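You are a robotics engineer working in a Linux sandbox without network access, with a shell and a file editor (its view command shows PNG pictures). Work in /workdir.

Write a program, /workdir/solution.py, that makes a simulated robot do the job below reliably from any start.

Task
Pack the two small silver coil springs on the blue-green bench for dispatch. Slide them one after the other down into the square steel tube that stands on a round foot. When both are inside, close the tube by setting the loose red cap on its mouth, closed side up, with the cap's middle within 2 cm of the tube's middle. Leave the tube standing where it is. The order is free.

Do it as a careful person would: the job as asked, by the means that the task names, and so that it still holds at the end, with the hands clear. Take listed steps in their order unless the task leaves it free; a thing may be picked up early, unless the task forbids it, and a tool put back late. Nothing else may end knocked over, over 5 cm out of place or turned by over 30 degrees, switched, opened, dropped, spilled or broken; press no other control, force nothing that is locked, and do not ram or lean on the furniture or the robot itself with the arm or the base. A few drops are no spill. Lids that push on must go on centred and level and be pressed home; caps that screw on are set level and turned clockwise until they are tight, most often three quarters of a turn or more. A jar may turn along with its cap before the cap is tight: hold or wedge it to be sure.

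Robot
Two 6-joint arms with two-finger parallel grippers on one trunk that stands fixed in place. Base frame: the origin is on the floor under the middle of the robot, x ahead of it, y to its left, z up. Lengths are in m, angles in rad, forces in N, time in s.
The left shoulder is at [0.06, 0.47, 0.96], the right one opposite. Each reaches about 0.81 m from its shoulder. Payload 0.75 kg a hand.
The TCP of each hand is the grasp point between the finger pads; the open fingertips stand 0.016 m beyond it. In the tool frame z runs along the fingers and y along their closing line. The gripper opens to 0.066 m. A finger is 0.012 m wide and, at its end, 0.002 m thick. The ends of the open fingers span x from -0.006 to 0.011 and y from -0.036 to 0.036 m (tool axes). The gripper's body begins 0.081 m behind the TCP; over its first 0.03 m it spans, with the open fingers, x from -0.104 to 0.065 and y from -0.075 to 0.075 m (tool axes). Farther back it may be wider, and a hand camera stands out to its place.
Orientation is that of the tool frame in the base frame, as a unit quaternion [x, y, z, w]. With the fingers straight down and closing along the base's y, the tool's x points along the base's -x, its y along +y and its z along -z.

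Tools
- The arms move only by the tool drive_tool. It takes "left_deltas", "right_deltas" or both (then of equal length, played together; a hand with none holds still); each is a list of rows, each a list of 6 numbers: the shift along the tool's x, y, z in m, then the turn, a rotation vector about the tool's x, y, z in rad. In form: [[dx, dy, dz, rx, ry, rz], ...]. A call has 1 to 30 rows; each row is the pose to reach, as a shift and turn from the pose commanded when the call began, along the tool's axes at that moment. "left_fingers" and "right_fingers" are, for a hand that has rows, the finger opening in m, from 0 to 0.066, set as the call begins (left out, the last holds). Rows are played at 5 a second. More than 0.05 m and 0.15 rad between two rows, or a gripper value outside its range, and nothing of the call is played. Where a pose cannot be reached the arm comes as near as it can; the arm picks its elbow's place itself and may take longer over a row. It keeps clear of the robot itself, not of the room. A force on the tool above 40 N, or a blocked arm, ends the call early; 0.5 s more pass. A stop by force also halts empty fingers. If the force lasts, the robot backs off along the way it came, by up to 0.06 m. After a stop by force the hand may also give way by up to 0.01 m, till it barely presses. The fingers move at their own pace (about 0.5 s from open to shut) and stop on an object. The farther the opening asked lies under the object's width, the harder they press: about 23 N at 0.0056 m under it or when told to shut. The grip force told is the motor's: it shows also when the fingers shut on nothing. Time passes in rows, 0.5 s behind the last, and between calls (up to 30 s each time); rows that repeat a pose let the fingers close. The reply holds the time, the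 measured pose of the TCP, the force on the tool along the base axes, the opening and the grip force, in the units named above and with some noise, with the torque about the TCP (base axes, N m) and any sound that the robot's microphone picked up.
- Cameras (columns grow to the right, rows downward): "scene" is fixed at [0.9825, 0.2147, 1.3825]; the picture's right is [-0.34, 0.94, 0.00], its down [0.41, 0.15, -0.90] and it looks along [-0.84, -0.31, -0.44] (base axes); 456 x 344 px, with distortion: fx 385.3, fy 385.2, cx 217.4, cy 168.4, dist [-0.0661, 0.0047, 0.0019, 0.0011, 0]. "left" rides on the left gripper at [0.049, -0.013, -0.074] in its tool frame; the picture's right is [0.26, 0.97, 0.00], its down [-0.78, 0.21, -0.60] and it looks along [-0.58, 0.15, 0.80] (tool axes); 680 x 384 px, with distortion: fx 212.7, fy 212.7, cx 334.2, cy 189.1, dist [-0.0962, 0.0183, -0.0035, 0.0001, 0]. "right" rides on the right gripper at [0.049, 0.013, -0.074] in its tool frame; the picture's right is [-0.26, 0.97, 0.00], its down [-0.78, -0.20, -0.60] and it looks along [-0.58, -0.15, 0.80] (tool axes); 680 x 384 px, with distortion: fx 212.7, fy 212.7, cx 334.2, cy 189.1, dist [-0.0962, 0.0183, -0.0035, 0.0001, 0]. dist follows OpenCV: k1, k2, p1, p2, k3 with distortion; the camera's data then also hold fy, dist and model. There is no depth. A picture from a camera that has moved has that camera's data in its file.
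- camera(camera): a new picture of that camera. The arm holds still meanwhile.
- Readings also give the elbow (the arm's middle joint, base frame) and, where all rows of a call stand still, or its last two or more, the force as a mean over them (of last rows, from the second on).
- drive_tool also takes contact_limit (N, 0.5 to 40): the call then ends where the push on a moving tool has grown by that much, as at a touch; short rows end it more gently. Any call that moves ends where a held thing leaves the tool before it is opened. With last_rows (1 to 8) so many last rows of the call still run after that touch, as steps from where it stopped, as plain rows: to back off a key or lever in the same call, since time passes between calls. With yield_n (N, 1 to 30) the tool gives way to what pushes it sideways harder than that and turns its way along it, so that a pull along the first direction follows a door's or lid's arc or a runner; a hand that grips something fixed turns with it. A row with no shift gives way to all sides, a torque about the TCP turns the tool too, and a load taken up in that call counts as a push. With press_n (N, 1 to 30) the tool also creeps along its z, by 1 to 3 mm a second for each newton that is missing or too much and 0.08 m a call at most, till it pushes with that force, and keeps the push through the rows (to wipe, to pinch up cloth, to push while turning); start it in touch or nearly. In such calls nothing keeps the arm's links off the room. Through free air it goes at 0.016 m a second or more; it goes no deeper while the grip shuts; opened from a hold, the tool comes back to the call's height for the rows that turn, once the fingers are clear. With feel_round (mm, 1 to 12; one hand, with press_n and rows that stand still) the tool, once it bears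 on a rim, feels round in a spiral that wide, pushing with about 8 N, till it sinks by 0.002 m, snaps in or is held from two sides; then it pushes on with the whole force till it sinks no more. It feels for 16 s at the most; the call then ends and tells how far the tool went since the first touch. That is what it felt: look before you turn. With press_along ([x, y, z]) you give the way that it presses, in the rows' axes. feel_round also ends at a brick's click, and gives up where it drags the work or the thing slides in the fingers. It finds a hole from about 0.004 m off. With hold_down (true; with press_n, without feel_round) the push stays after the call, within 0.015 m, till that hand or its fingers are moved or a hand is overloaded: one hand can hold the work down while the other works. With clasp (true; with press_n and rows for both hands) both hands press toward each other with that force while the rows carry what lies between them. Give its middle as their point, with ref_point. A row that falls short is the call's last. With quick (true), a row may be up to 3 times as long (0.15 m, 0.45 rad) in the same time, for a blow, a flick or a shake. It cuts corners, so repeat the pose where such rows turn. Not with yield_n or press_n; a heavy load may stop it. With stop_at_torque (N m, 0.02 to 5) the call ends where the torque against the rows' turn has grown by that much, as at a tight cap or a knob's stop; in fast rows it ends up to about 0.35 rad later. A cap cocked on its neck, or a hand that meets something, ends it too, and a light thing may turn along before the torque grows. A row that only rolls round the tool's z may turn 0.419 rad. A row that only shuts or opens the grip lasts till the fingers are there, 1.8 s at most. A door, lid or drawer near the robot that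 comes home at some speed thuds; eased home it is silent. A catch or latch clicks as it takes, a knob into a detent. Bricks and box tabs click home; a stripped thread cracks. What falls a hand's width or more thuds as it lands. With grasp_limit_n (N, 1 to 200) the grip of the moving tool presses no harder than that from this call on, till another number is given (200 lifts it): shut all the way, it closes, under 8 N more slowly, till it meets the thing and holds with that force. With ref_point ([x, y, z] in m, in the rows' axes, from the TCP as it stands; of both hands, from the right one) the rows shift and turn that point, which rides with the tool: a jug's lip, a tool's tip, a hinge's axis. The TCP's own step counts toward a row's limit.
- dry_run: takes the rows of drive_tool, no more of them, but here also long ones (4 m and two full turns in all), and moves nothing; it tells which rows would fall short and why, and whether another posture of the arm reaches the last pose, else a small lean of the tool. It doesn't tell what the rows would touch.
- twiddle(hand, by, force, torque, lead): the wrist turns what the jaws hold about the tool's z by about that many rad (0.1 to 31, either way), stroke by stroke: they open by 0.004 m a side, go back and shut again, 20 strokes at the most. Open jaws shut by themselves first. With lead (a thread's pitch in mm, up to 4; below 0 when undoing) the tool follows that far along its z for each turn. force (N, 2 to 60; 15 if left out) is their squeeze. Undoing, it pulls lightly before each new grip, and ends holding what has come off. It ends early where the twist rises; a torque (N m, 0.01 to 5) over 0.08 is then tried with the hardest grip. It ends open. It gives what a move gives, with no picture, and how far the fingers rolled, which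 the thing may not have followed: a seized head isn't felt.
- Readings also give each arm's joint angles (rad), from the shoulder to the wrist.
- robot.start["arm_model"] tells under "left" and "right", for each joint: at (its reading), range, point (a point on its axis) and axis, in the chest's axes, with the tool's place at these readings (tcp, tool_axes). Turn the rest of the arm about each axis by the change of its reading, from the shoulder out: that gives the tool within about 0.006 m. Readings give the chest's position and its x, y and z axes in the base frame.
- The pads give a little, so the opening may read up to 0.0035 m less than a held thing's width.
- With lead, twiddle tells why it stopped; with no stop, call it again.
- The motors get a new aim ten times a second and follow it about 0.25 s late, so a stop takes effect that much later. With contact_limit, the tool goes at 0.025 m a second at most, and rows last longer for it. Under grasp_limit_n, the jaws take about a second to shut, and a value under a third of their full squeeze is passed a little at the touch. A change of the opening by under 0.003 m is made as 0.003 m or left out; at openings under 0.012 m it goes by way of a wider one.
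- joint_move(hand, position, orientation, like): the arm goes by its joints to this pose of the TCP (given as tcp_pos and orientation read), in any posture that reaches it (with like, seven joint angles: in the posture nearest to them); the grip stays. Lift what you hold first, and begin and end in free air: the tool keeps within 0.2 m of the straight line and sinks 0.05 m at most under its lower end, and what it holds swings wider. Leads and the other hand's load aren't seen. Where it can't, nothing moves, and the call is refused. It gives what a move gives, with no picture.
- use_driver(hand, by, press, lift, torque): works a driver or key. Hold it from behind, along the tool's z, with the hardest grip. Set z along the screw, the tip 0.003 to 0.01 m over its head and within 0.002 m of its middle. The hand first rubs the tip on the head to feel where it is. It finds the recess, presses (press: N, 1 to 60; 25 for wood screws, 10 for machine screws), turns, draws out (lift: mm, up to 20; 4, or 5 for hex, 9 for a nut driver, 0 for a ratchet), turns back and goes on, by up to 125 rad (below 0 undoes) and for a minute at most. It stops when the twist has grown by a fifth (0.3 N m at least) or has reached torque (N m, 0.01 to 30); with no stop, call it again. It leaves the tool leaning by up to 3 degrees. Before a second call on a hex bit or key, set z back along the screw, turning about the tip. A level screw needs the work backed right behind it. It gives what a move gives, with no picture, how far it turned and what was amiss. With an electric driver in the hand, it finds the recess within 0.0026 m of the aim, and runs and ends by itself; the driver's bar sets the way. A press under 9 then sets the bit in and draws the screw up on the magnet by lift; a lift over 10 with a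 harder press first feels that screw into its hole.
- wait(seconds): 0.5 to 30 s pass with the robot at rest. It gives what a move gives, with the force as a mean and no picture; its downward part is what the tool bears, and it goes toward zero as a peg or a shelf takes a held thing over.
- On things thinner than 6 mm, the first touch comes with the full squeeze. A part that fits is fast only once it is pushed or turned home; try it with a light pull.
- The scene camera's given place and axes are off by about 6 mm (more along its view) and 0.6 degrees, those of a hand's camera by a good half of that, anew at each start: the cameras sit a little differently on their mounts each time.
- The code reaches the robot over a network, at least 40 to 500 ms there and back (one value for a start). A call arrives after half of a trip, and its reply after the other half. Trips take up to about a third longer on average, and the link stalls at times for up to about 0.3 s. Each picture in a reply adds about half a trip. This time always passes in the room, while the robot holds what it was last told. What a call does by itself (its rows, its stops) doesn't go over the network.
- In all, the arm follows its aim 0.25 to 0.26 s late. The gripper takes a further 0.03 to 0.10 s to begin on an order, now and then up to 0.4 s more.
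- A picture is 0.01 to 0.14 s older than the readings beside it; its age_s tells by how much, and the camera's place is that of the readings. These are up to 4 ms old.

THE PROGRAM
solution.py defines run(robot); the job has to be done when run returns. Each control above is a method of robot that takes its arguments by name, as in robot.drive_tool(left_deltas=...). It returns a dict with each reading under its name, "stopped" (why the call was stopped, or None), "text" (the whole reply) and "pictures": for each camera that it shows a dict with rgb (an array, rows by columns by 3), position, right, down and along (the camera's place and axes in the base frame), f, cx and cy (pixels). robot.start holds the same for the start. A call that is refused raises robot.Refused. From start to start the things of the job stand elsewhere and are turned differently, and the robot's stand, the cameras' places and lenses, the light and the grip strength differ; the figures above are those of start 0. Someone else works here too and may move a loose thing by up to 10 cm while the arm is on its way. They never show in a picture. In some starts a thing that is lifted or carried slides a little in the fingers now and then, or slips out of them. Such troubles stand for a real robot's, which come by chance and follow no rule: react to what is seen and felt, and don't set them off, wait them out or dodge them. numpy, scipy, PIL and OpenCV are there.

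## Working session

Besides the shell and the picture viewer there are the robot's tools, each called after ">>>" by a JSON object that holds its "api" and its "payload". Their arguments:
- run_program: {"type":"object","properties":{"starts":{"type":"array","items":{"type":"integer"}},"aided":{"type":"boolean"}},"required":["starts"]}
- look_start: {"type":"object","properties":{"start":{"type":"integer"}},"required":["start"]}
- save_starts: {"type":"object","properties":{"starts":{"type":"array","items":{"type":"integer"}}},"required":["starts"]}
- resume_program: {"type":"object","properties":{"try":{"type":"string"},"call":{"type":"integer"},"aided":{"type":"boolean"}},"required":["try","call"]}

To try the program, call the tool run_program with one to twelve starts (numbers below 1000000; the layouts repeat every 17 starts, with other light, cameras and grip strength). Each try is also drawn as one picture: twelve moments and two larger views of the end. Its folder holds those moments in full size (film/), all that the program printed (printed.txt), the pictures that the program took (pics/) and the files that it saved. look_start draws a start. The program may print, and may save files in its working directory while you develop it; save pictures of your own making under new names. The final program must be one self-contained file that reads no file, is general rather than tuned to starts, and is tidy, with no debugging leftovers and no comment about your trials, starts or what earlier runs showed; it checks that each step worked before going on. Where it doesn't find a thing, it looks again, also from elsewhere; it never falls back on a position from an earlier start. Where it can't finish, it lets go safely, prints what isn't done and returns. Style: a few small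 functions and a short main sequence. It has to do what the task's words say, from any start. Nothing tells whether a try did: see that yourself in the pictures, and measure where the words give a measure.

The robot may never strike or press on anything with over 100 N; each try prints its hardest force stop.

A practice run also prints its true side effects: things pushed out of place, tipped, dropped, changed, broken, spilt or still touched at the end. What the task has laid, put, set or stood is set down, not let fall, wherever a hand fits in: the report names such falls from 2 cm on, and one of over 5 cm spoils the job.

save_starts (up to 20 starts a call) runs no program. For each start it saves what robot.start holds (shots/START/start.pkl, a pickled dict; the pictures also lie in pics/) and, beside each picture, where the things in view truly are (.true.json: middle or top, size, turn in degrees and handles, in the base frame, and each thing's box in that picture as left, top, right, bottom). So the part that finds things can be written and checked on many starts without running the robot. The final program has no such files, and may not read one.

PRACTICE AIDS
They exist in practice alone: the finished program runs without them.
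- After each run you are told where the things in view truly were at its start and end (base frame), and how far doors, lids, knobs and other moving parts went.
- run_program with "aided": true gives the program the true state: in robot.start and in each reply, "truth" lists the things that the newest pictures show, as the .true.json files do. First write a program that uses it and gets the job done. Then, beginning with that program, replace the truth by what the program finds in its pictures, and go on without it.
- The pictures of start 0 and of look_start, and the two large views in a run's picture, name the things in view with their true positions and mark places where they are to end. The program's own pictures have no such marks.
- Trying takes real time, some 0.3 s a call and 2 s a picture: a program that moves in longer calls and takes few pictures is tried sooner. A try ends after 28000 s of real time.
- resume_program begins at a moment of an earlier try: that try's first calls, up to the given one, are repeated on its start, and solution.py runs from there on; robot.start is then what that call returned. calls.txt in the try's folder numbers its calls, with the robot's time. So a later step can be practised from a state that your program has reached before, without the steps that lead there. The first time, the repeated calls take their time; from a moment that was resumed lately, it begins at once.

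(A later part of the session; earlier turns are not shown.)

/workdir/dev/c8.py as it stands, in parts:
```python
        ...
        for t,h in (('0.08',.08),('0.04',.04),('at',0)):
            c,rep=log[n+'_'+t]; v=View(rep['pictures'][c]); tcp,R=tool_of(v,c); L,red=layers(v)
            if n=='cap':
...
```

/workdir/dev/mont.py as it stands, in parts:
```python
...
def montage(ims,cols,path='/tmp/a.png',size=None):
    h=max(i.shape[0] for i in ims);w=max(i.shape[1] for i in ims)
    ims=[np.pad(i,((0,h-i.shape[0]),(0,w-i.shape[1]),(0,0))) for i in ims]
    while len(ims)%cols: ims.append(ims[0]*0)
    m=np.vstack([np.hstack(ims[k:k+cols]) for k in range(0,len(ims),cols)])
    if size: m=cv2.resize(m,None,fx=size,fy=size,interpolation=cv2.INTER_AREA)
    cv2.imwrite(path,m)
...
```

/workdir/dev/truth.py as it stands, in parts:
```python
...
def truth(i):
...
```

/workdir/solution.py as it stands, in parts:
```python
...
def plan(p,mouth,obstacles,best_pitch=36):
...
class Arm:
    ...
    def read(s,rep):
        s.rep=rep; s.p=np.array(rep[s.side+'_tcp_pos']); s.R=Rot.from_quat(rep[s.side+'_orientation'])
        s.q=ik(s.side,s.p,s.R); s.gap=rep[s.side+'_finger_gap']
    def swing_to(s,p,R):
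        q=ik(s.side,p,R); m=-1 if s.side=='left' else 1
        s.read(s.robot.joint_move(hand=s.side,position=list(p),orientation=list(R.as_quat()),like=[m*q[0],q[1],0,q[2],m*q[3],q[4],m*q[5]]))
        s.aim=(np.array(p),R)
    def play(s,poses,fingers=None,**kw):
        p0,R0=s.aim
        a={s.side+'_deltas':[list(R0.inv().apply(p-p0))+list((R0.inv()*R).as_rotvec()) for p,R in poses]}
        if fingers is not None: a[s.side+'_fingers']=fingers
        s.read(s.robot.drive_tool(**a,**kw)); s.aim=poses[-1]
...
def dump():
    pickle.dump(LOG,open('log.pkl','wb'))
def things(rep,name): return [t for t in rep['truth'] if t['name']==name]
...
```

```bash
cd /workdir; cat > dev/main.py <<'E'
"""Slide two coil springs into the square tube and close it with the red cap.

The hands work tilted with their cameras on top, looking straight down past the fingertips.
Things are measured by fitting their outlines in those pictures, relative to the hand.
"""
from collections import namedtuple
from types import SimpleNamespace

import cv2
import numpy as np
from scipy import ndimage
from scipy.spatial.transform import Rotation as Rot

UP = np.array([0.0, 0.0, 1.0])
BENCH, MOUTH, TRANSIT, CLUTTER_TOP = 0.85, 0.97, 1.04, 0.955
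OPEN = 0.066
Kind = namedtuple("Kind", "name radius height grip_depth squeeze sink")
SPRING = Kind("spring", 0.0137, 0.040, 0.006, 20, 0.015)
CAP = Kind("cap", 0.0193, 0.022, -0.002, 12, 0.003)
Thing = namedtuple("Thing", "kind top axis")

CELL = 0.002
GRID = np.stack(np.meshgrid(np.arange(0.15, 0.85, CELL), np.arange(-0.35, 0.40, CELL), indexing="ij"), -1)
LOOKOUTS = {"left": [(0.25, 0.14, 1.15), (0.30, 0.0, 1.14), (0.42, 0.12, 1.12)],
            "right": [(0.25, -0.14, 1.15), (0.32, 0.02, 1.13), (0.45, -0.06, 1.11)]}

UPPER_ARM, FOREARM, HAND, KINK = 0.3059, 0.30, 0.1997, np.arctan2(0.06, 0.3)
STRETCH = 0.596
SLACK = np.array([0.0035, 0.018, 0.008, 0.004, 0.005, 0.004])  # dead band of each joint's friction
SAG = np.array([0.0, -0.022, -0.006, 0.002, -0.002, 0.002])
HAND_SPHERES = np.array(  # x, y, z and radius, tool axes
    [(0.002, y, 0.010, 0.007) for y in (-0.036, 0.036)] + [(0.004, y, -0.02, 0.014) for y in (-0.042, 0.042)]
    + [(x, y, -0.06, 0.018) for x in (-0.012, 0.015) for y in (-0.05, 0.05)]
    + [(x, y, -0.097, 0.02) for x in (-0.012, 0.012) for y in (-0.06, -0.03, 0, 0.03, 0.06)]
    + [(-0.094, y, -0.111, 0.02) for y in (-0.008, 0.008)]
    + [(-0.055, 0, -0.12, 0.025), (0, 0, -0.14, 0.04), (0, 0, -0.2, 0.045)])
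FINGERTIP = np.array([(0.0158, 0.0417, -0.012), (0.0083, 0.035, 0.016), (0.0083, 0.033, 0.016),
                      (-0.0016, 0.033, 0.016), (-0.0048, 0.033, -0.012)])


class Trouble(Exception):
    """A step did not go as planned."""


def unit(v):
    return v / np.linalg.norm(v, axis=-1, keepdims=True)


def level(v):
    return v * [1, 1, 0]


def at_height(p, z):
    return np.array([p[0], p[1], z])


def uprighting(axis):
    """The smallest turn that makes the axis vertical."""
    return Rot.from_rotvec(np.cross(axis, UP) / np.sinc(np.arccos(min(axis[2], 1.0)) / np.pi))


# ---------------------------------------------------------------- motion

class Arm:
    """One arm. Its poses are the readings corrected by a shift and twist found from pictures."""

    def __init__(self, robot, side):
        self.robot, self.side, self.sign = robot, side, 1 if side == "left" else -1
        self.shoulder = np.array([0.06, 0.47 * self.sign, 0.96])
        self.shift, self.twist, self.sag = np.zeros(3), Rot.identity(), SAG.copy()
        self.aim, self.backdrop, self.parked = None, 0, False
        self.read(robot.start)
        picture, to_tool = robot.start["pictures"][side], self.rot.inv()
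        self.mount = to_tool.apply(picture["position"] - self.pos)
        self.lens = to_tool * Rot.from_matrix(np.transpose([picture[k] for k in ("right", "down", "along")]))
        self.mount_error = np.zeros(3)

    @property
    def pos(self):
        return self.read_pos + self.shift

    @property
    def rot(self):
        return self.read_rot * self.twist

    def read(self, reply):
        self.read_pos = np.array(reply[self.side + "_tcp_pos"])
        self.read_rot = Rot.from_quat(reply[self.side + "_orientation"])
        self.gap, self.q = reply[self.side + "_finger_gap"], self.joints(self.pos, self.rot)
        if reply["stopped"]:
            self.aim = None
            raise Trouble(f"the {self.side} arm was stopped: {reply['stopped']}")

    def correct(self, turn):
        """Take the hand to be truly turned by this much more, in base axes."""
        self.twist = self.read_rot.inv() * turn * self.rot

    def forward(self, q):
        """The pose that the readings give at these joint angles."""
        upper, fore = Rot.from_euler("ZY", [[q[0], q[1] + KINK], [q[0], q[1] + q[2]]])
        rot = fore * Rot.from_euler("ZYZ", q[3:])
        return self.shoulder + upper.apply(UPPER_ARM * UP) + fore.apply(FOREARM * UP) + rot.apply(HAND * UP), rot

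    def wrist(self, pos, rot):
        return pos - self.shift - (rot * self.twist.inv()).apply(HAND * UP) - self.shoulder

    def joints(self, pos, rot):
        w = self.wrist(pos, rot)
        d = min(np.linalg.norm(w), UPPER_ARM + FOREARM - 1e-4)
        heading, lean = np.arctan2(w[1], w[0]), np.arctan2(np.hypot(w[0], w[1]), w[2])
        a = np.arccos((UPPER_ARM**2 + d * d - FOREARM**2) / (2 * UPPER_ARM * d))
        b = np.arccos((FOREARM**2 + d * d - UPPER_ARM**2) / (2 * FOREARM * d))
        hand = Rot.from_euler("ZY", [heading, lean + b]).inv() * rot * self.twist.inv()
        return np.r_[heading, lean - a - KINK, a + b + KINK, hand.as_euler("ZYZ")]

    def facing(self, pos, swing, pitch):
        """Fingers pitched forward from straight down, swung aside from the arm's plane, camera on top."""
        d = pos - self.shoulder
        return Rot.from_euler("ZYZ", [np.arctan2(d[1], d[0]) + swing, np.pi - pitch, np.pi])

    def reaches(self, pos, rot, spare=0.0):
        q = self.joints(pos, rot)
        return (np.linalg.norm(self.wrist(pos, rot)) < STRETCH - spare
                and abs(q[3]) < 1.3 and 0.25 < q[4] < 2.1 and abs(q[5]) < 2.98 - 10 * spare)

    def within_reach(self, pos, rot):
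        w = self.wrist(pos, rot)
        return pos - unit(level(w)) * max(np.hypot(w[0], w[1]) - np.sqrt(STRETCH**2 - w[2]**2), 0)

    def swing_to(self, pos, rot):
        """Go by the joints, through free air."""
        q, m = self.joints(self.within_reach(pos, rot), rot), -self.sign
        self.aim, self.parked = self.forward(q), False
        self.read(self.robot.joint_move(hand=self.side, position=self.aim[0].tolist(),
                                        orientation=self.aim[1].as_quat().tolist(),
                                        like=[m * q[0], q[1], 0, q[2], m * q[3], q[4], m * q[5]]))

    def play(self, poses, fingers=None, **options):
        """Command these poses, cut into rows and calls of the allowed length."""
        rows, (pos, rot) = [], self.aim
        for to_pos, to_rot in poses:
            turn = (to_rot * rot.inv()).as_rotvec()
            n = int(max(np.linalg.norm(to_pos - pos) / 0.045, np.linalg.norm(turn) / 0.13)) + 1
            rows += [(pos + (to_pos - pos) * k / n, Rot.from_rotvec(turn * k / n) * rot) for k in range(1, n + 1)]
            pos, rot = to_pos, to_rot
        if fingers is not None:
            options[self.side + "_fingers"] = fingers
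        for first in range(0, len(rows), 30):
            part, to_tool = rows[first:first + 30], self.aim[1].inv()
            options[self.side + "_deltas"] = [
                np.r_[to_tool.apply(p - self.aim[0]), (to_tool * r).as_rotvec()].tolist() for p, r in part]
            self.aim = part[-1]
            self.read(self.robot.drive_tool(**options))

    def follow(self, path, learn=True):
        """Follow joint angles, aiming past each joint's friction, and relax at the end."""
        q, way, aims = self.q, np.zeros(6), []
        for step in path:
            way, q = np.where(np.abs(step - q) > SLACK / 8, np.sign(step - q), way), step
            aims.append(q + self.sag + way * SLACK)
        self.play([self.forward(a) for a in aims + [aims[-1], q + self.sag]])
        if learn:
            self.sag += 0.6 * np.clip(q - self.q, -SLACK, SLACK) * (way != 0)

    def move(self, pos, rot=None, step=0.025):
        """Go in a straight line."""
        rot = self.rot if rot is None else rot
        way, turn = self.within_reach(pos, rot) - self.pos, (rot * self.rot.inv()).as_rotvec()
        n = int(max(np.linalg.norm(way) / step, np.linalg.norm(turn) / 0.08)) + 1
        self.follow([self.joints(self.pos + way * k / n, Rot.from_rotvec(turn * k / n) * self.rot)
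                     for k in range(1, n + 1)])

    def nudge(self, way, joints=(1, 3, 4), rows=1, learn=True):
        """A small exact step, made with few joints so that the others stay stuck."""
        joints, change = list(joints), np.zeros(6)
        lever = [(self.forward(self.q + 1e-4 * d)[0] - self.forward(self.q)[0]) / 1e-4 for d in np.eye(6)[joints]]
        change[joints] = np.linalg.lstsq(np.transpose(lever), way, rcond=None)[0]
        change[1] *= abs(change[1]) > 0.004
        self.follow([self.q + change * k / rows for k in range(1, rows + 1)], learn)

    def grip(self, gap, squeeze=20):
        self.play([self.aim] * 2, fingers=gap, grasp_limit_n=squeeze)

    def rise(self, height=TRANSIT):
        if self.pos[2] < height - 0.01:
            self.move(at_height(self.pos, height))

    def park(self):
        if not self.parked:
            pos = np.array([0.26, 0.34 * self.sign, 1.17])
            self.swing_to(pos, self.facing(pos, 0.4 * (np.sign(self.q[5]) or 1), 0.6))
        self.parked = True

    def look(self):
        view = View(self, self.robot.camera(camera=self.side)["pictures"][self.side])
        if self.gap > OPEN - 0.001:
            self.backdrop = np.maximum(self.backdrop, view.whole_teal)
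        return view


# ---------------------------------------------------------------- vision

class View:
    """A hand camera's picture as colour layers, blank where the fingers are."""

    def __init__(self, arm, picture):
        self.arm, self.picture = arm, picture
        self.read_rot = Rot.from_matrix(np.transpose([picture[k] for k in ("right", "down", "along")])) * arm.lens.inv()
        self.read_pos = picture["position"] - self.read_rot.apply(arm.mount)
        r, g, b = cv2.split(cv2.GaussianBlur(picture["rgb"].astype(np.float32), (0, 0), 0.6))
        teal = np.clip(np.minimum(g, b) - r, 0, None)
        self.whole_teal = teal / max(np.percentile(teal, 92), 20)
        self.teal, self.light = self.whole_teal.copy(), np.sqrt((r + g + b) / 765)
        self.red = np.clip(r - g - 2 * np.abs(b - g), 0, None) / 100
        tips = self.pixels(arm.pos + arm.rot.apply([(0.009, s * arm.gap / 2, 0.016) for s in (-1, 1)]))
        for tip, side in zip(tips, (-1, 1)):
            self.hide(tip + np.array([(-8, -8), (900, -8), (900, 900), (-8, 900)]) * [side, 1])

    def hide(self, polygon):
        for layer in (self.teal, self.light, self.red):
            cv2.fillConvexPoly(layer, polygon.astype(np.int32), np.nan)

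    def pixels(self, points):
        arm, picture, rot = self.arm, self.picture, self.read_rot * self.arm.twist
        eye = self.read_pos + arm.shift + rot.apply(arm.mount + arm.mount_error)
        seen = (points - eye) @ (rot * arm.lens).as_matrix()
        x, y = (np.clip(seen[..., i] / np.maximum(seen[..., 2], 1e-3), -3, 3) for i in (0, 1))
        k1, k2, p1, p2, k3 = picture["dist"]
        r = x * x + y * y
        gain = 1 + r * (k1 + r * (k2 + r * k3))
        return np.stack([(x * gain + 2 * p1 * x * y + p2 * (r + 2 * x * x)) * picture["f"] + picture["cx"],
                         (y * gain + p1 * (r + 2 * y * y) + 2 * p2 * x * y) * picture["fy"] + picture["cy"]], -1)

    def from_above(self, layer, height):
        """The layer as a map over GRID, for things at this height."""
        return sample(layer, self.pixels(np.dstack([GRID, np.full(GRID.shape[:2], height)])))


def sample(layer, pixels):
    flat = pixels.astype(np.float32).reshape(len(pixels), -1, 2)
    return cv2.remap(layer, flat, None, cv2.INTER_LINEAR, borderValue=np.nan).reshape(pixels.shape[:-1])


def ring(centre, axis, radius, corners=24, phase=0.0):
    a = unit(np.cross(axis, [0.0, 1.0, 0.0123]))
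    t = (np.arange(corners) * 2 * np.pi / corners + np.reshape(phase, (-1, 1)))[..., None]
    return centre[:, None] + radius * (np.cos(t) * a[..., None, :] + np.sin(t) * np.cross(axis, a)[..., None, :])


def silhouette(view, top, bottom, radius):
    axis, t = unit(top - bottom), np.arange(32) * np.pi / 16
    pixels = view.pixels(np.concatenate([ring(top, axis, radius), ring(bottom, axis, radius)], 1))
    return np.take_along_axis(pixels, (pixels @ [np.cos(t), np.sin(t)]).argmax(1)[..., None], 1)


def contrast(layer, polygons, reach, cuts=2, scale=0.5):
    """How much higher the layer is just outside each polygon than just inside it, from -1 to 1."""
    side = np.roll(polygons, -1, 1) - polygons
    length = np.linalg.norm(side, axis=2) + 1e-9
    out = side[..., ::-1] * [1, -1] / length[..., None]
    out *= reach * np.sign((out * (polygons - polygons.mean(1, keepdims=True))).sum((1, 2)))[:, None, None]
    edge = polygons[:, :, None] + side[:, :, None] * ((np.arange(cuts) + 0.5) / cuts)[:, None]
    step = np.nan_to_num(sample(layer, edge + out[:, :, None]) - sample(layer, edge - out[:, :, None]))
    return (np.tanh(step / scale).mean(2) * length).sum(1) / length.sum(1)


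def search(score, guesses, spread, widest=5.0):
    """The best parameters near the guesses and their score, by ever narrower sampling."""
    rng, found = np.random.default_rng(0), []
    for mean in guesses:
        cov = np.diag(np.square(spread))
        for reach in np.maximum(np.geomspace(widest, 0.4, 18), 1.0):
            x = np.vstack([mean, rng.multivariate_normal(mean, cov, 250)])
            best = x[np.argsort(-score(x, reach))[:25]]
            cov, mean = 0.35 * cov + 0.65 * (best - mean).T @ (best - mean) / len(best), best.mean(0)
        found.append((mean, score(mean[None], 1.5)[0]))
    return max(found, key=lambda f: f[1])


def leaning(x):
    return unit(np.c_[x, np.ones(len(x))])


def thing_score(view, kind, top, axis, reach):
    if kind is CAP:
        return -contrast(view.red, silhouette(view, top, top - kind.height * axis, kind.radius), reach, scale=0.7)
    ends = top - 0.0025 * axis, top - (kind.height - 0.0025) * axis
    near, far = (contrast(view.teal, view.pixels(ring(end, axis, 0.0103)), reach, 1) for end in ends)
    return contrast(view.teal, silhouette(view, *ends, kind.radius), reach) - 0.4 * near - 0.6 * far


def measure(view, thing, doubt, lean_doubt=0.03):
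    """The thing as this view shows it, within about `doubt` of where it is expected."""
    start = np.r_[thing.top, thing.axis[:2] / thing.axis[2]]

    def score(x, reach):
        return (thing_score(view, thing.kind, x[:, :3], leaning(x[:, 3:]), reach)
                - 0.01 * np.square((x[:, 3:] - start[3:]) / lean_doubt).sum(1))
    x, fit = search(score, [start] * 2, [doubt, doubt, min(doubt, 0.007), lean_doubt, lean_doubt])
    if fit < 0.55:
        raise Trouble(f"the {thing.kind.name} is not where it was expected")
    return Thing(thing.kind, x[:3], leaning(x[None, 3:])[0])


def measure_tube(view, mouth, doubt, lean_doubt):
    """The middle of the tube's mouth, the tube's axis, and how well they fit."""
    def score(x, reach):
        axis = leaning(x[:, 4:])
        inner, outer = (view.pixels(ring(x[:, :3], axis, half * 2**0.5, 4, x[:, 3])) for half in (0.016, 0.020))
        foot = view.pixels(ring(x[:, :3] - 0.114 * axis, axis, 0.0445))
        return (contrast(view.light, inner, reach, 10, 0.4) + 0.3 * contrast(view.teal, outer, reach, 10)
                + 0.5 * contrast(view.teal, foot, reach) - 0.005 * np.square(x[:, 4:] / lean_doubt).sum(1))
    x, fit = search(score, [np.r_[mouth, yaw, 0, 0] for yaw in (0, 0.52, 1.05)],
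                    [doubt, doubt, min(doubt, 0.007), 0.3, lean_doubt, lean_doubt], 6)
    return x[:3], leaning(x[None, 4:])[0], fit


def measure_fingertips(arm, view):
    """Correct the camera's place on the hand from where it sees the open fingertips."""
    def score(x, reach):
        tips = (arm.pos + (FINGERTIP * [1, s, 1] + arm.mount_error - x[:, None]) @ arm.rot.as_matrix().T for s in (-1, 1))
        return sum(contrast(arm.backdrop, view.pixels(t), reach, 8) for t in tips) - 0.004 * np.square(x / 0.004).sum(1)
    arm.mount_error = search(score, [np.zeros(3)] * 2, [0.004] * 3, 6)[0]


def spots(views, layer, height, inner, outer, scale):
    """A map of how much each place looks like a round spot that is lower in the layer than its surround."""
    maps = []
    for view in views:
        flat = cv2.GaussianBlur(view.from_above(layer(view), height), (5, 5), 1.2)
        steps = [np.subtract(*(np.roll(flat, np.round(r / CELL * np.array([np.cos(t), np.sin(t)])).astype(int), (0, 1))
                               for r in (outer, inner))) for t in np.arange(16) * np.pi / 8]
        maps.append(ndimage.maximum_filter(np.tanh(np.nan_to_num(steps) / scale).mean(0), 7))
    return cv2.GaussianBlur(np.sort(maps, 0)[-2:].mean(0), (0, 0), 2)


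def peaks(scores, least):
    cells = np.argwhere((scores == ndimage.maximum_filter(scores, 21)) & (scores > least))
    return [GRID[i, j] for i, j in sorted(cells, key=lambda c: -scores[tuple(c)])]


def distance_to(point):
    return np.linalg.norm(GRID - point[:2], axis=2)


def find_tube(views):
    foot = spots(views, lambda v: v.teal, BENCH + 0.008, 0.037, 0.053, 0.4)
    mouth = spots(views, lambda v: v.light, MOUTH, 0.009, 0.020, 0.2)
    return [at_height(p, MOUTH) for p in peaks(ndimage.maximum_filter(foot, 9) + mouth, 0.7)]


def find_things(views, mouth):
    """Springs, cap, the distance to tall clutter and the extent of bare bench."""
    red = spots(views, lambda v: -v.red, BENCH + 0.015, 0.008, 0.034, 0.5)
    caps = [Thing(CAP, at_height(p, BENCH + CAP.height), UP) for p in peaks(red, 0.45)[:1]]
    small = spots(views, lambda v: v.teal, BENCH + 0.02, 0.008, 0.029, 0.4)
    for centre, radius in [(mouth, 0.05)] + [(cap.top, 0.027) for cap in caps]:
        small[distance_to(centre) < radius] = 0
    springs = [Thing(SPRING, at_height(p, BENCH + SPRING.height), UP) for p in peaks(small, 0.55)]
    bare = ndimage.binary_opening(np.any([v.from_above(v.teal, BENCH) > 0.45 for v in views], 0), iterations=2)
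    bench = np.zeros(bare.shape, np.uint8)
    cv2.fillConvexPoly(bench, cv2.convexHull(cv2.findNonZero(bare.astype(np.uint8))), 1)
    covered = (bench > 0) & ~bare & (distance_to(mouth) > 0.05)
    clutter = ndimage.distance_transform_edt(ndimage.distance_transform_edt(covered) * CELL < 0.026) * CELL - 0.026
    return SimpleNamespace(mouth=mouth, springs=springs, caps=caps, clutter=clutter,
                           bare=ndimage.distance_transform_edt(bare) * CELL)


# ---------------------------------------------------------------- the job

def ahead(rot):
    return unit(level(rot.apply(UP)))


def sight_tube(arm, mouth, rot, stands, held=None):
    """Measure the mouth from two stands, and with it how the hand is truly turned."""
    seen = []
    for stand in stands:
        arm.move(stand, rot)
        view = arm.look()
        if held:
            thing = in_room(arm, held)
            view.hide(silhouette(view, thing.top[None], bottom(thing)[None], held.kind.radius + 0.002)[0])
        found, axis, fit = measure_tube(view, mouth, 0.004 if seen else 0.010, 0.01 if held else 0.04)
        if fit < 0.45:
            raise Trouble("the tube is not where it was expected")
        seen.append((arm.pos, found - arm.pos, axis))
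        mouth = found
    (first, first_sight, first_axis), (last, sight, axis) = seen
    turn = Rot.identity() if held else uprighting(unit(first_axis + axis))
    went, shown = level(last - first), level(turn.apply(first_sight - sight))
    turn = Rot.from_rotvec(UP * np.arctan2(np.cross(shown, went)[2], shown @ went)) * turn
    arm.correct(turn)
    return last + turn.apply(sight)


def calibrate(arm, places):
    """Find the tube at one of these places and level the arm's readings by it."""
    for mouth in places[:3]:
        rot = arm.facing(mouth, 0.4, 0.63)
        try:
            mouth = sight_tube(arm, mouth, rot, [mouth + 0.08 * UP - d * ahead(rot) for d in (0.07, 0.0)])
        except Trouble:
            continue
        arm.shift[2] += MOUTH - mouth[2]
        return at_height(mouth, MOUTH)
    raise Trouble("the tube was not found")


def survey(arms, attempt):
    """Look over the bench with both hands, from other places at each attempt."""
    views, mouths = [], []
    aside = 0.04 * min(attempt, 1) * np.array([np.cos(2.4 * attempt), np.sin(2.4 * attempt), 0])
    for arm in arms:
        for i, pos in enumerate(LOOKOUTS[arm.side] + aside):
            (arm.move if i else arm.swing_to)(pos, arm.facing(pos, 0.4, 0.63))
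            views.append(arm.look())
        mouths.append(calibrate(arm, mouths or find_tube(views)))
        arm.shift += mouths[0] - mouths[-1]
        views.append(arm.look())
        arm.park()
    return find_things(views, mouths[0])


def clearance(scene, pos, rot, others):
    """The gap between each part of the open hand and what stands around it."""
    centres = pos + rot.apply(HAND_SPHERES[:, :3])
    posts = [(scene.mouth, 0.028), (at_height(scene.mouth, BENCH + 0.01), 0.045)] + [(t.top, t.kind.radius) for t in others]
    sides = [np.linalg.norm(level(centres - top), axis=1) - radius for top, radius in posts]
    sides.append(ndimage.map_coordinates(scene.clutter, (centres[:, :2] - GRID[0, 0]).T / CELL, order=1, mode="nearest"))
    above = centres[:, 2] - np.array([top[2] for top, _ in posts] + [CLUTTER_TOP])[:, None]
    gaps = np.hypot(np.maximum(sides, 0), np.maximum(above, 0)).min(0)
    return np.minimum(gaps, np.where(HAND_SPHERES[:, 2] < 0, centres[:, 2] - BENCH, 1)) - HAND_SPHERES[:, 3]


def grasp_point(thing, rot):
    return thing.top - thing.kind.grip_depth * thing.axis - 0.003 * ahead(rot)


def plan_grasp(arms, scene, thing):
    """The arm and the orientations, at the thing and at the tube, that leave the hand most room."""
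    others, plans = [t for t in scene.springs + scene.caps if t is not thing], []
    for arm in arms:
        for pitch in np.radians(np.arange(20, 52, 3)):
            for swing in np.radians([s * a for s in (-1, 1) for a in (15, 22, 30, 40, 50, 60, 70)]):
                rot, at_tube = arm.facing(thing.top, swing, pitch), arm.facing(scene.mouth, 0.4 * np.sign(swing), pitch)
                pos = grasp_point(thing, rot)
                if arm.reaches(pos, rot, 0.006) and arm.reaches(scene.mouth + 0.05 * UP, at_tube, 0.003):
                    gaps = np.minimum(clearance(scene, pos, rot, others), 0.03)
                    worth = gaps.min() + 0.3 * gaps.mean() - 0.02 * abs(pitch - 0.63) - 0.003 * abs(swing)
                    if gaps.min() > 0:
                        plans.append((worth, arm, rot, at_tube))
    if not plans:
        raise Trouble(f"there is no room to take the {thing.kind.name}")
    return max(plans, key=lambda plan: plan[0])[1:]


def in_hand(arm, thing):
    to_tool = arm.rot.inv()
    return Thing(thing.kind, to_tool.apply(thing.top - arm.pos), to_tool.apply(thing.axis))


def in_room(arm, held):
    return Thing(held.kind, arm.pos + arm.rot.apply(held.top), arm.rot.apply(held.axis))


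def bottom(thing):
    return thing.top - thing.kind.height * thing.axis


def check_grip(arm, kind):
    if abs(arm.gap - 2 * kind.radius + 0.001) > 0.006:
        raise Trouble(f"the {kind.name} is not between the fingers")


def pick(arm, thing, rot):
    """Take the thing by its upper end; gives its pose in the hand."""
    arm.swing_to(at_height(thing.top, TRANSIT + 0.04), rot)
    arm.move(at_height(thing.top, TRANSIT - 0.02), rot)
    view = arm.look()
    measure_fingertips(arm, view)
    thing = measure(view, thing, 0.012)
    for height, doubt in ((0.07, 0.005), (0.03, 0.003)):
        arm.move(grasp_point(thing, rot) + height * UP, rot)
        thing = measure(arm.look(), thing, doubt)
    arm.move(grasp_point(thing, rot), rot, 0.012)
    thing = measure(arm.look(), thing, 0.002)
    for _ in range(3):
        if np.linalg.norm(grasp_point(thing, rot) - arm.pos) > 0.0015:
            arm.nudge(grasp_point(thing, rot) - arm.pos)
    arm.grip(0.0, thing.kind.squeeze)
    check_grip(arm, thing.kind)
    held = in_hand(arm, thing)
    arm.move(arm.pos + 0.03 * UP, step=0.012)
    arm.rise()
    return held


def measure_held(arm, scene, held, rot):
    """Measure the held thing against bare bench near the tube."""
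    worth = np.minimum(scene.bare, 0.06) - 0.15 * distance_to(scene.mouth)
    spot = at_height(GRID[np.unravel_index(worth.argmax(), worth.shape)], TRANSIT)
    arm.move(spot - 0.02 * unit(level(rot.apply([0, arm.sign, 0]))), rot)
    check_grip(arm, held.kind)
    return in_hand(arm, measure(arm.look(), in_room(arm, held), 0.004, 0.08))


def place(arm, scene, held, rot):
    """Bring the held thing over the mouth, lower it and let go."""
    kind = held.kind
    held = measure_held(arm, scene, held, rot)
    if kind is SPRING:
        rot = uprighting(rot.apply(held.axis)) * rot
    over = scene.mouth - rot.apply(bottom(held))
    mouth = sight_tube(arm, scene.mouth, rot, [over + 0.02 * UP - d * ahead(rot) for d in (0.085, 0.04)], held)
    if kind is SPRING:
        rot = uprighting(arm.rot.apply(held.axis)) * arm.rot
    else:
        rot = arm.rot
    rot = Rot.from_rotvec(0.025 * unit(np.cross(mouth - arm.shoulder, UP))) * rot
    hover = mouth + 0.008 * UP
    arm.move(hover + 0.004 * UP - rot.apply(bottom(held)), rot)
    for _ in range(6):
        miss = hover - bottom(in_room(arm, held))
        if np.linalg.norm(miss * [1, 1, 0.1]) < 0.0006:
            break
        arm.nudge(miss)
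    arm.look()
    check_grip(arm, kind)
    arm.nudge((mouth - bottom(in_room(arm, held))) * UP - kind.sink * UP, [1], 5, learn=False)
    arm.look()
    arm.grip(2 * kind.radius + 0.016)
    arm.look()
    arm.move(arm.pos + 0.04 * UP, step=0.012)
    arm.grip(OPEN)
    view = arm.look()
    if kind is SPRING:
        if measure_tube(view, mouth, 0.003, 0.02)[2] < 0.6:
            raise Trouble("the spring has not gone down the tube")
    elif np.linalg.norm(level(measure(view, Thing(CAP, mouth + CAP.height * UP, UP), 0.004).top - mouth)) > 0.012:
        raise Trouble("the cap is off the middle")
    arm.rise(TRANSIT + 0.04)


def put_in_place(arms, scene, things):
    thing = things[0]
    arm, at_thing, at_tube = plan_grasp(arms, scene, thing)
    for other in arms:
        if other is not arm:
            other.park()
    place(arm, scene, pick(arm, thing, at_thing), at_tube)
    things.pop(0)


def run(robot):
    arms = [Arm(robot, "right"), Arm(robot, "left")]
    for arm in arms:
        arm.park()
    scene = survey(arms, 0)
    scene.springs = sorted(scene.springs[:2], key=lambda s: s.top[0])
    put_in_place(arms, scene, scene.springs)
    put_in_place(arms, scene, scene.springs)
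    put_in_place(arms, scene, scene.caps)
    for arm in arms:
        arm.park()
E
cat > dev/foot.py <<'E'


# ======== dev only
import pickle, sys, traceback
np.set_printoptions(precision=1, suppress=True, linewidth=200)
LOG=[]; STATE={}
def note(*a):
    print(*a); LOG.append(('note',' '.join(map(str,a))))
class Proxy:
    def __init__(s,r): s.r=r; s.start=r.start; s.Refused=r.Refused
    def __getattr__(s,n):
        def call(**kw):
            rep=getattr(s.r,n)(**kw); STATE['n']=STATE.get('n',0)+1
            if rep.get('truth'): STATE['truth']=rep['truth']
            if n!='camera': LOG.append(('call',n,kw,{k:v for k,v in rep.items() if k not in('pictures','truth')}))
            return rep
        return call
def true(name): return [t for t in STATE.get('truth',[]) if name in t['name'] and 'size' in t]
_look=Arm.look
def look(arm):
    v=_look(arm); f=sys._getframe(1); tag=f.f_code.co_name
    LOG.append(('view',tag,arm.side,v.picture,dict(gap=arm.gap,shift=arm.shift.copy(),twist=arm.twist.as_rotvec(),mount_error=arm.mount_error.copy(),read_pos=arm.read_pos,read_rot=arm.read_rot.as_quat()),STATE.get('truth'),STATE['n']))
    if tag in('place','lower','release') and true('pot'):
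        m=np.array(true('pot')[0]['centre'])+0.06*UP
        for t in true('spring')+true('lid'):
            d=(np.array(t['centre'])-m)*1000
            if np.hypot(*d[:2])<30: note('   TRUE',tag,t['name'][-6:],d,'tilt',t.get('tilt'))
    return v
Arm.look=look
_search=search
def search(*a,**k):
    x,s=_search(*a,**k); f=sys._getframe(1)
    note('  fit',STATE['n'],f.f_back.f_code.co_name,f.f_code.co_name,'%.2f'%s,x[:3]*1000,np.degrees(x[3:])); return x,s
_run=run
def run(robot):
    LOG.append(('start',{k:v for k,v in robot.start.items()}))
    try: _run(Proxy(robot))
    except Exception: note(traceback.format_exc()[-400:])
    pickle.dump(LOG,open('log.pkl','wb'))
E
cat > dev/mk.sh <<'E'
cd /workdir; cat dev/main.py dev/foot.py $1 > solution.py; python3 -c "import solution"
E
cat > dev/t1.py <<'E'
import sys,pickle,time; sys.path[:0]=['dev']
from main import *; from truth import truth
np.set_printoptions(precision=3,suppress=True,linewidth=200)
for st in (0,3,6,10,13):
    rb=SimpleNamespace(start=pickle.load(open(f'shots/{st}/start.pkl','rb'))); arms={s:Arm(rb,s) for s in('left','right')}
    V=[]
    for t,c,rep in pickle.load(open(f'runs/004_start{st}/log.pkl','rb')):
        if t=='survey':
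            a=arms[c]; p=rep['pictures'][c]; a.read_rot=Rot.from_matrix(np.transpose([p[k] for k in("right","down","along")]))*a.lens.inv(); a.read_pos=p['position']-a.read_rot.apply(a.mount); V.append(View(a,p))
    T=truth(st); t0=time.time(); m=find_tube(V[3:]); print(st,T['tube'],m)
    s=find_things(V,m[0]); print('  ',T['springs'],[x.top for x in s.springs],T['cap'],[x.top for x in s.caps],time.time()-t0)
a=arms['left']; p=np.array([.4,0,1.1])
for a in arms.values():
  for sw in(-.4,.4): print(a.joints(p,a.facing(p,sw,.6)))
E
python3 dev/t1.py
```

```text
0 [ 0.365 -0.013  0.91 ] [array([0.364, 0.004, 0.97 ]), array([0.502, 0.242, 0.97 ]), array([0.468, 0.234, 0.97 ])]
   [array([0.465, 0.117, 0.87 ]), array([ 0.545, -0.079,  0.87 ])] [array([0.468, 0.132, 0.89 ]), array([ 0.538, -0.05 ,  0.89 ]), array([0.404, 0.034, 0.89 ]), array([ 0.394, -0.036,  0.89 ]), array([0.462, 0.042, 0.89 ]), array([0.466, 0.258, 0.89 ]), array([0.522, 0.212, 0.89 ]), array([0.462, 0.074, 0.89 ])] [0.48  0.04  0.861] [array([0.484, 0.058, 0.872])] 0.2951395511627197
3 [ 0.364 -0.104  0.91 ] [array([0.558, 0.174, 0.97 ]), array([0.45 , 0.174, 0.97 ]), array([ 0.372, -0.096,  0.97 ])]
   [array([0.332, 0.101, 0.87 ]), array([ 0.587, -0.037,  0.87 ])] [array([0.338, 0.112, 0.89 ]), array([0.306, 0.078, 0.89 ]), array([0.342, 0.368, 0.89 ]), array([ 0.4  , -0.032,  0.89 ]), array([ 0.578, -0.052,  0.89 ]), array([ 0.378, -0.104,  0.89 ]), array([ 0.332, -0.086,  0.89 ]), array([0.286, 0.33 , 0.89 ]), array([0.416, 0.358, 0.89 ]), array([0.42, 0.17, 0.89]), array([0.282, 0.242, 0.89 ])] [ 0.43  -0.01   0.861] [array([ 0.422, -0.016,  0.872])] 0.33063626289367676
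6 [ 0.42  -0.063  0.91 ] [array([0.492, 0.22 , 0.97 ]), array([ 0.416, -0.06 ,  0.97 ]), array([0.458, 0.224, 0.97 ]), array([0.284, 0.32 , 0.97 ])]
   [array([0.376, 0.202, 0.87 ]), array([0.55 , 0.019, 0.87 ])] [array([0.368, 0.214, 0.89 ]), array([0.562, 0.008, 0.89 ]), array([0.496, 0.02 , 0.89 ]), array([ 0.454, -0.054,  0.89 ]), array([ 0.402, -0.036,  0.89 ]), array([ 0.39 , -0.078,  0.89 ]), array([0.458, 0.058, 0.89 ]), array([0.462, 0.26 , 0.89 ])] [0.48  0.04  0.861] [array([0.48 , 0.042, 0.872])] 0.30765438079833984
10 [ 0.355 -0.076  0.91 ] [array([0.454, 0.214, 0.97 ]), array([ 0.354, -0.074,  0.97 ]), array([0.562, 0.212, 0.97 ])]
   [array([0.293, 0.02 , 0.87 ]), array([ 0.465, -0.042,  0.87 ])] [array([ 0.474, -0.028,  0.89 ]), array([ 0.39 , -0.054,  0.89 ]), array([ 0.328, -0.06 ,  0.89 ]), array([0.302, 0.024, 0.89 ]), array([0.414, 0.028, 0.89 ])] [0.43  0.04  0.861] [array([0.436, 0.044, 0.872])] 0.31691479682922363
13 [ 0.358 -0.119  0.91 ] [array([0.54 , 0.146, 0.97 ]), array([0.444, 0.152, 0.97 ]), array([ 0.35 , -0.118,  0.97 ]), array([0.456, 0.228, 0.97 ])]
   [array([0.294, 0.061, 0.87 ]), array([ 0.504, -0.006,  0.87 ])] [array([ 0.484, -0.012,  0.89 ]), array([0.34 , 0.352, 0.89 ]), array([0.28 , 0.052, 0.89 ]), array([0.738, 0.13 , 0.89 ]), array([ 0.368, -0.104,  0.89 ]), array([ 0.316, -0.1  ,  0.89 ]), array([0.414, 0.34 , 0.89 ]), array([0.634, 0.356, 0.89 ]), array([0.394, 0.   , 0.89 ]), array([0.424, 0.37 , 0.89 ]), array([0.41 , 0.156, 0.89 ]), array([ 0.432, -0.038,  0.89 ]), array([0.73 , 0.174, 0.89 ])] [ 0.43  -0.01   0.861] [array([ 0.416, -0.016,  0.872])] 0.3224446773529053
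[-0.853  0.45   0.917 -0.285  1.245 -2.632]
[-1.036  0.45   0.917  0.285  1.245  2.632]
[ 1.036  0.45   0.917 -0.285  1.245 -2.632]
[0.853 0.45  0.917 0.285 1.245 2.632]
```

```bash
cd /workdir; cat > dev/aid.py <<'E'
def start_true(n): return [np.array(t['centre']) for t in LOG[0][1]['truth'] if n in t['name'] and 'size' in t]
def find_tube(views): return [start_true('pot')[0]+0.06*UP]
_ft=find_things
def find_things(views,mouth):
    s=_ft(views,mouth); d=level(mouth-start_true('pot')[0]); note('offset',d*1000)
    s.springs=[Thing(SPRING,p+d+0.02*UP,UP) for p in start_true('spring')]; s.caps=[Thing(CAP,p+d+0.011*UP,UP) for p in start_true('lid')]
    return s
E
sh dev/mk.sh dev/aid.py
```

```text
(no output)
```

>>> {"api": "run_program", "payload": {"starts": [0,3], "aided": true}}

```text
start 0: the program ran to its end; ended at 106 s after 76 calls; force stops 0; side effects: rawspring is still touched; picture: runs/007_start0/film.png
truly, at the start (base frame, m): medium coil spring middle [0.465, 0.117, 0.87], turned -85.0 degrees; rod pot middle [0.365, -0.013, 0.91], turned -165.0 degrees; medium coil spring middle [0.545, -0.079, 0.87], turned 84.0 degrees; lid middle [0.48, 0.04, 0.861], turned 0.0 degrees; empty small spool middle [0.505, 0.23, 0.9], turned -134.0 degrees
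truly, at the end (base frame, m): medium coil spring middle [0.367, -0.013, 0.884], turned -139.0 degrees; rod pot middle [0.365, -0.013, 0.91], turned -165.0 degrees; medium coil spring middle [0.45, -0.044, 1.022], turned 82.0 degrees; lid middle [0.48, 0.04, 0.861], turned 0.0 degrees; empty small spool middle [0.505, 0.23, 0.9], turned -134.0 degrees; empty small spool middle [0.62, 0.23, 0.9], turned -167.0 degrees
truly, parts that move: hand winder supply pin turns from 0 (shut) to 360 (open) degrees: 0 at the start, 0 to 0 on the way, 0 at the end; hand winder reset button slides from 0 (shut) to 4 (open) mm: -0 at the start, -0 to -0 on the way, -0 at the end; hand winder crank handle turns from 0 (shut) to 360 (open) degrees: 0 at the start, 0 to 0 on the way, 0 at the end
  fit 10 sight_tube measure_tube 1.04 [365.8  -2.3 968.8] [-32.4  -1.1  -2. ]
  fit 12 sight_tube measure_tube 1.00 [361.1  -0.9 964.2] [-32.3  -1.7  -2.4]
  fit 22 sight_tube measure_tube 1.21 [372.9  -1.  962.3] [-30.   -0.   -1.8]
  fit 24 sight_tube measure_tube 1.04 [372.8  -2.8 959.3] [60.1 -0.1 -0.2]
offset [-6.6  8.4  0. ]
  fit 29 pick measure_fingertips 1.06 [ 2.3  3.1 -3.3] []
  fit 29 pick measure 1.08 [455.  123.9 898. ] [0.4 0.1]
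  fit 31 pick measure 1.11 [456.  123.6 900.1] [ 0.4 -0.5]
  fit 33 pick measure 1.10 [456.1 123.1 900.7] [ 0.5 -0.9]
  fit 35 pick measure 1.02 [456.5 122.9 900.9] [ 0.5 -0.6]
  fit 43 measure_held measure 0.76 [ 440.8  -39.1 1052.7] [-1.1 -0.3]
  fit 45 sight_tube measure_tube 1.17 [356.2  -7.3 975.8] [59.4  0.1 -0.4]
  fit 47 sight_tube measure_tube 0.83 [356.2  -7.5 975.5] [59.3 -0.7  0.1]
   TRUE place spring [-1.  1. 26.] tilt 2
   TRUE place spring [1. 0. 1.] tilt 0
   TRUE place spring [  2.   0. -86.] tilt 0
   TRUE place spring [  2.   0. -86.] tilt 0
  fit 61 place measure_tube 1.05 [355.7  -7.6 975.5] [58.7  0.3 -0.8]
  fit 65 pick measure_fingertips 1.12 [ 2.8  2.7 -3.3] []
  fit 65 pick measure 0.67 [541.1 -79.2 873.5] [-0.7  2.2]
  fit 67 pick measure 0.82 [538.7 -74.5 895.8] [-3.5  4.6]
  fit 69 pick measure 0.86 [538.6 -74.4 896.4] [-4.8  6.6]
  fit 71 pick measure 0.78 [539.1 -74.7 897.2] [-6.6  9. ]
  fit 76 measure_held measure 0.49 [ 443.   -38.4 1052.1] [-0.1  0.9]
m, scene, held, rot)
  File "solution.py", line 505, in measure_held
    return in_hand(arm, measure(arm.look(), in_room(arm, held), 0.004, 0.08))
                        ~~~~~~~^^^^^^^^^^^^^^^^^^^^^^^^^^^^^^^^^^^^^^^^^^^^^
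  File "solution.py", line 301, in measure
    raise Trouble(f"the {thing.kind.name} is not where it was expected")
<run_path>.Trouble: the spring is not where it was expected

start 3: the program ran to its end; ended at 148 s after 114 calls; force stops 0; side effects: motor oil/cap is still touched; picture: runs/007_start3/film.png
truly, at the start (base frame, m): medium coil spring middle [0.332, 0.101, 0.87], turned 29.0 degrees; rod pot middle [0.364, -0.104, 0.91], turned 158.0 degrees; medium coil spring middle [0.587, -0.037, 0.87], turned 121.0 degrees; lid middle [0.43, -0.01, 0.861], turned 0.0 degrees; empty small spool middle [0.455, 0.18, 0.9], turned -134.0 degrees; empty small spool middle [0.57, 0.18, 0.9], turned -167.0 degrees; small wire spool middle [0.42, 0.455, 1.027], turned 102.0 degrees; hand winder supply pin middle [0.42, 0.455, 0.963], turned to 0.0 degrees (shut 0.0, open 360.0); hand winder reset button middle [0.55, 0.355, 0.91], slid to -0.0 (shut 0.0, open 0.004)
truly, at the end (base frame, m): rod pot middle [0.365, -0.104, 0.91], turned 159.0 degrees; medium coil spring middle [0.366, -0.107, 0.924], turned 123.0 degrees; lid middle [0.431, -0.049, 1.024], turned -14.0 degrees; empty small spool middle [0.455, 0.18, 0.9], turned -134.0 degrees; empty small spool middle [0.57, 0.18, 0.9], turned -167.0 degrees; rag middle [0.717, 0.179, 0.851], its own corners [[0.664, 0.11, 0.851], [0.772, 0.118, 0.851], [0.769, 0.246, 0.851], [0.661, 0.238, 0.851]], 100% lying open; hand winder reset button middle [0.55, 0.355, 0.91], slid to -0.0 (shut 0.0, open 0.004); hand winder crank handle middle [0.64, 0.325, 0.891], turned to 0.0 degrees (shut 0.0, open 360.0)
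truly, parts that move: hand winder supply pin turns from 0 (shut) to 360 (open) degrees: 0 at the start, 0 to 0 on the way, 0 at the end; hand winder reset button slides from 0 (shut) to 4 (open) mm: -0 at the start, -0 to -0 on the way, -0 at the end; hand winder take-up pin turns from 0 (shut) to 360 (open) degrees: 0 at the start, 0 to 0 on the way, 0 at the end; hand winder crank handle turns from 0 (shut) to 360 (open) degrees: 0 at the start, 0 to 0 on the way, 0 at the end
2  966.4] [25.7  3.6  4.3]
offset [0.1 5.9 0. ]
  fit 29 pick measure_fingertips 1.05 [ 1.   1.8 -9.4] []
  fit 29 pick measure 1.14 [332.7 110.3 896.4] [-0.5 -1.1]
  fit 31 pick measure 1.18 [329.5 109.5 897.9] [-1.1 -1.6]
  fit 33 pick measure 1.16 [327.3 109.  899.1] [-1.1 -2.3]
  fit 35 pick measure 1.03 [325.7 108.  899.6] [-0.9 -3.1]
  fit 41 measure_held measure 0.66 [ 472.3 -104.5 1047.2] [-3.4 -2.4]
  fit 43 sight_tube measure_tube 1.06 [365.7 -96.4 985. ] [23.6 -1.2 -0.9]
  fit 45 sight_tube measure_tube 0.82 [365.7 -96.8 980.9] [23.8 -0.4 -0.1]
   TRUE place spring [ 2.  0. 27.] tilt 3
   TRUE place spring [3. 2. 7.] tilt 6
   TRUE place spring [  2.   0. -86.] tilt 0
   TRUE place spring [  2.   0. -86.] tilt 0
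  fit 59 place measure_tube 0.95 [366.7 -97.2 975.7] [23.1 -2.9 -1.1]
  fit 63 pick measure_fingertips 1.13 [ 1.4  1.7 -9.6] []
  fit 63 pick measure 0.91 [592.7 -28.1 889.1] [-1.7 -2.3]
  fit 65 pick measure 1.10 [587.4 -29.7 898.4] [-2.1 -1.8]
  fit 67 pick measure 1.07 [585.5 -29.6 898.9] [-2.3 -1.7]
  fit 69 pick measure 0.99 [583.6 -29.1 899.2] [-2.1 -2. ]
  fit 77 measure_held measure 0.70 [ 468.  -102.1 1051.6] [-3.2 -2.5]
  fit 79 sight_tube measure_tube 1.07 [366.5 -96.9 985.1] [23.8 -0.8 -0.8]
  fit 81 sight_tube measure_tube 0.80 [366.3 -97.2 981.8] [23.5 -0.4  0.1]
   TRUE place spring [  2.   0. -86.] tilt 0
   TRUE place spring [ 2. -1. 31.] tilt 3
   TRUE place spring [  2.  -1. -86.] tilt 0
   TRUE place spring [ 2.  2. 14.] tilt 6
   TRUE place spring [  2.  -1. -86.] tilt 0
   TRUE place spring [  1.  -3. -46.] tilt 0
   TRUE place spring [  2.  -1. -86.] tilt 0
   TRUE place spring [  1.  -3. -46.] tilt 0
  fit 95 place measure_tube 0.95 [367.8 -97.2 975.3] [23.  -3.1 -1. ]
  fit 100 pick measure_fingertips 1.20 [ 3.  -1.8 -1.6] []
  fit 100 pick measure 0.94 [437.9  -9.3 880. ] [0. 0.]
  fit 102 pick measure 0.91 [438.6  -5.9 882.1] [0. 0.]
  fit 104 pick measure 0.89 [438.5  -4.  882.2] [0.1 0. ]
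  fit 106 pick measure 0.88 [438.2  -2.1 882.5] [-0. -0.]
  fit 114 measure_held measure 0.43 [ 434.6  -42.4 1047.3] [-1.2  1.8]
(arm, scene, held, rot)
  File "solution.py", line 505, in measure_held
    return in_hand(arm, measure(arm.look(), in_room(arm, held), 0.004, 0.08))
                        ~~~~~~~^^^^^^^^^^^^^^^^^^^^^^^^^^^^^^^^^^^^^^^^^^^^^
  File "solution.py", line 301, in measure
    raise Trouble(f"the {thing.kind.name} is not where it was expected")
<run_path>.Trouble: the cap is not where it was expected
```

```bash
cd /workdir; cat > dev/rp.py <<'E'
import sys,pickle,time,glob; sys.path[:0]=['/workdir/dev']
import main; from main import *; from mont import montage,lab
np.set_printoptions(precision=1,suppress=True,linewidth=200)
def load(run):
    log=pickle.load(open(f'/workdir/runs/{run}/log.pkl','rb')); rb=SimpleNamespace(start=log[0][1]); V=[]
    for e in log:
        if e[0]=='view':
            a=Arm(rb,e[2]); s=e[4]; a.gap=s['gap']; a.shift=s['shift']; a.twist=Rot.from_rotvec(s['twist']); a.mount_error=s['mount_error']; a.read_pos=s['read_pos']; a.read_rot=Rot.from_quat(s['read_rot'])
            v=View(a,e[3]); v.tag=e[1]; v.truth=e[5]; v.n=e[6]; V.append(v)
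    return V,log
def true(truth,n): return [np.array(t['centre']) for t in truth if n in t['name'] and 'size' in t]
def crop(v,centre=(334,170),half=70,scale=2,polys=(),text=None):
    c=np.round(centre); im=cv2.getRectSubPix(np.ascontiguousarray(v.picture['rgb'][:,:,::-1]),(2*half+1,2*half+1),tuple(map(float,c)))
    im=cv2.resize(im,None,fx=scale,fy=scale,interpolation=cv2.INTER_CUBIC)
    for p in polys:
        q=(((p.reshape(-1,2)-c+half+0.5)*scale-0.5)*16).astype(np.int32)
        if len(q)<8: cv2.polylines(im,[q],True,(0,255,0),1,cv2.LINE_AA,4)
        else:
            for k in q: cv2.circle(im,tuple(map(int,k)),10,(0,255,255),-1,cv2.LINE_AA,4)
    return lab(im,text if text is not None else f'{v.n} {v.tag}')
def notes(run,key=''):
    for e in pickle.load(open(f'/workdir/runs/{run}/log.pkl','rb')):
        if e[0]=='note' and key in e[1]: print(e[1])
E
head -4 runs/007_start3/printed.txt; python3 - <<'E'
import sys; sys.path[:0]=['dev']
from rp import *
ims=[]
for r in('007_start0','007_start3'):
    V,_=load(r)
    ims+=[crop(v,(334,150),90,1.25) for v in V if v.tag in('sight_tube','measure_held','place')]
    ims+=[crop(v,(334,150),90,1.25) for v in V if v.n in(65,67,69,71) and r[-1]=='0']
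montage(ims,6)
E
```

```text
  fit 10 sight_tube measure_tube 1.09 [ 364.8 -100.8  958.8] [24.1 -1.1  1.3]
  fit 12 sight_tube measure_tube 0.94 [365.7 -99.4 963.5] [24.2 -1.1  0.4]
  fit 22 sight_tube measure_tube 1.21 [ 356.2 -104.8  965.5] [26.5  4.8  4.1]
  fit 24 sight_tube measure_tube 1.08 [ 354.2 -110.2  966.4] [25.7  3.6  4.3]
```

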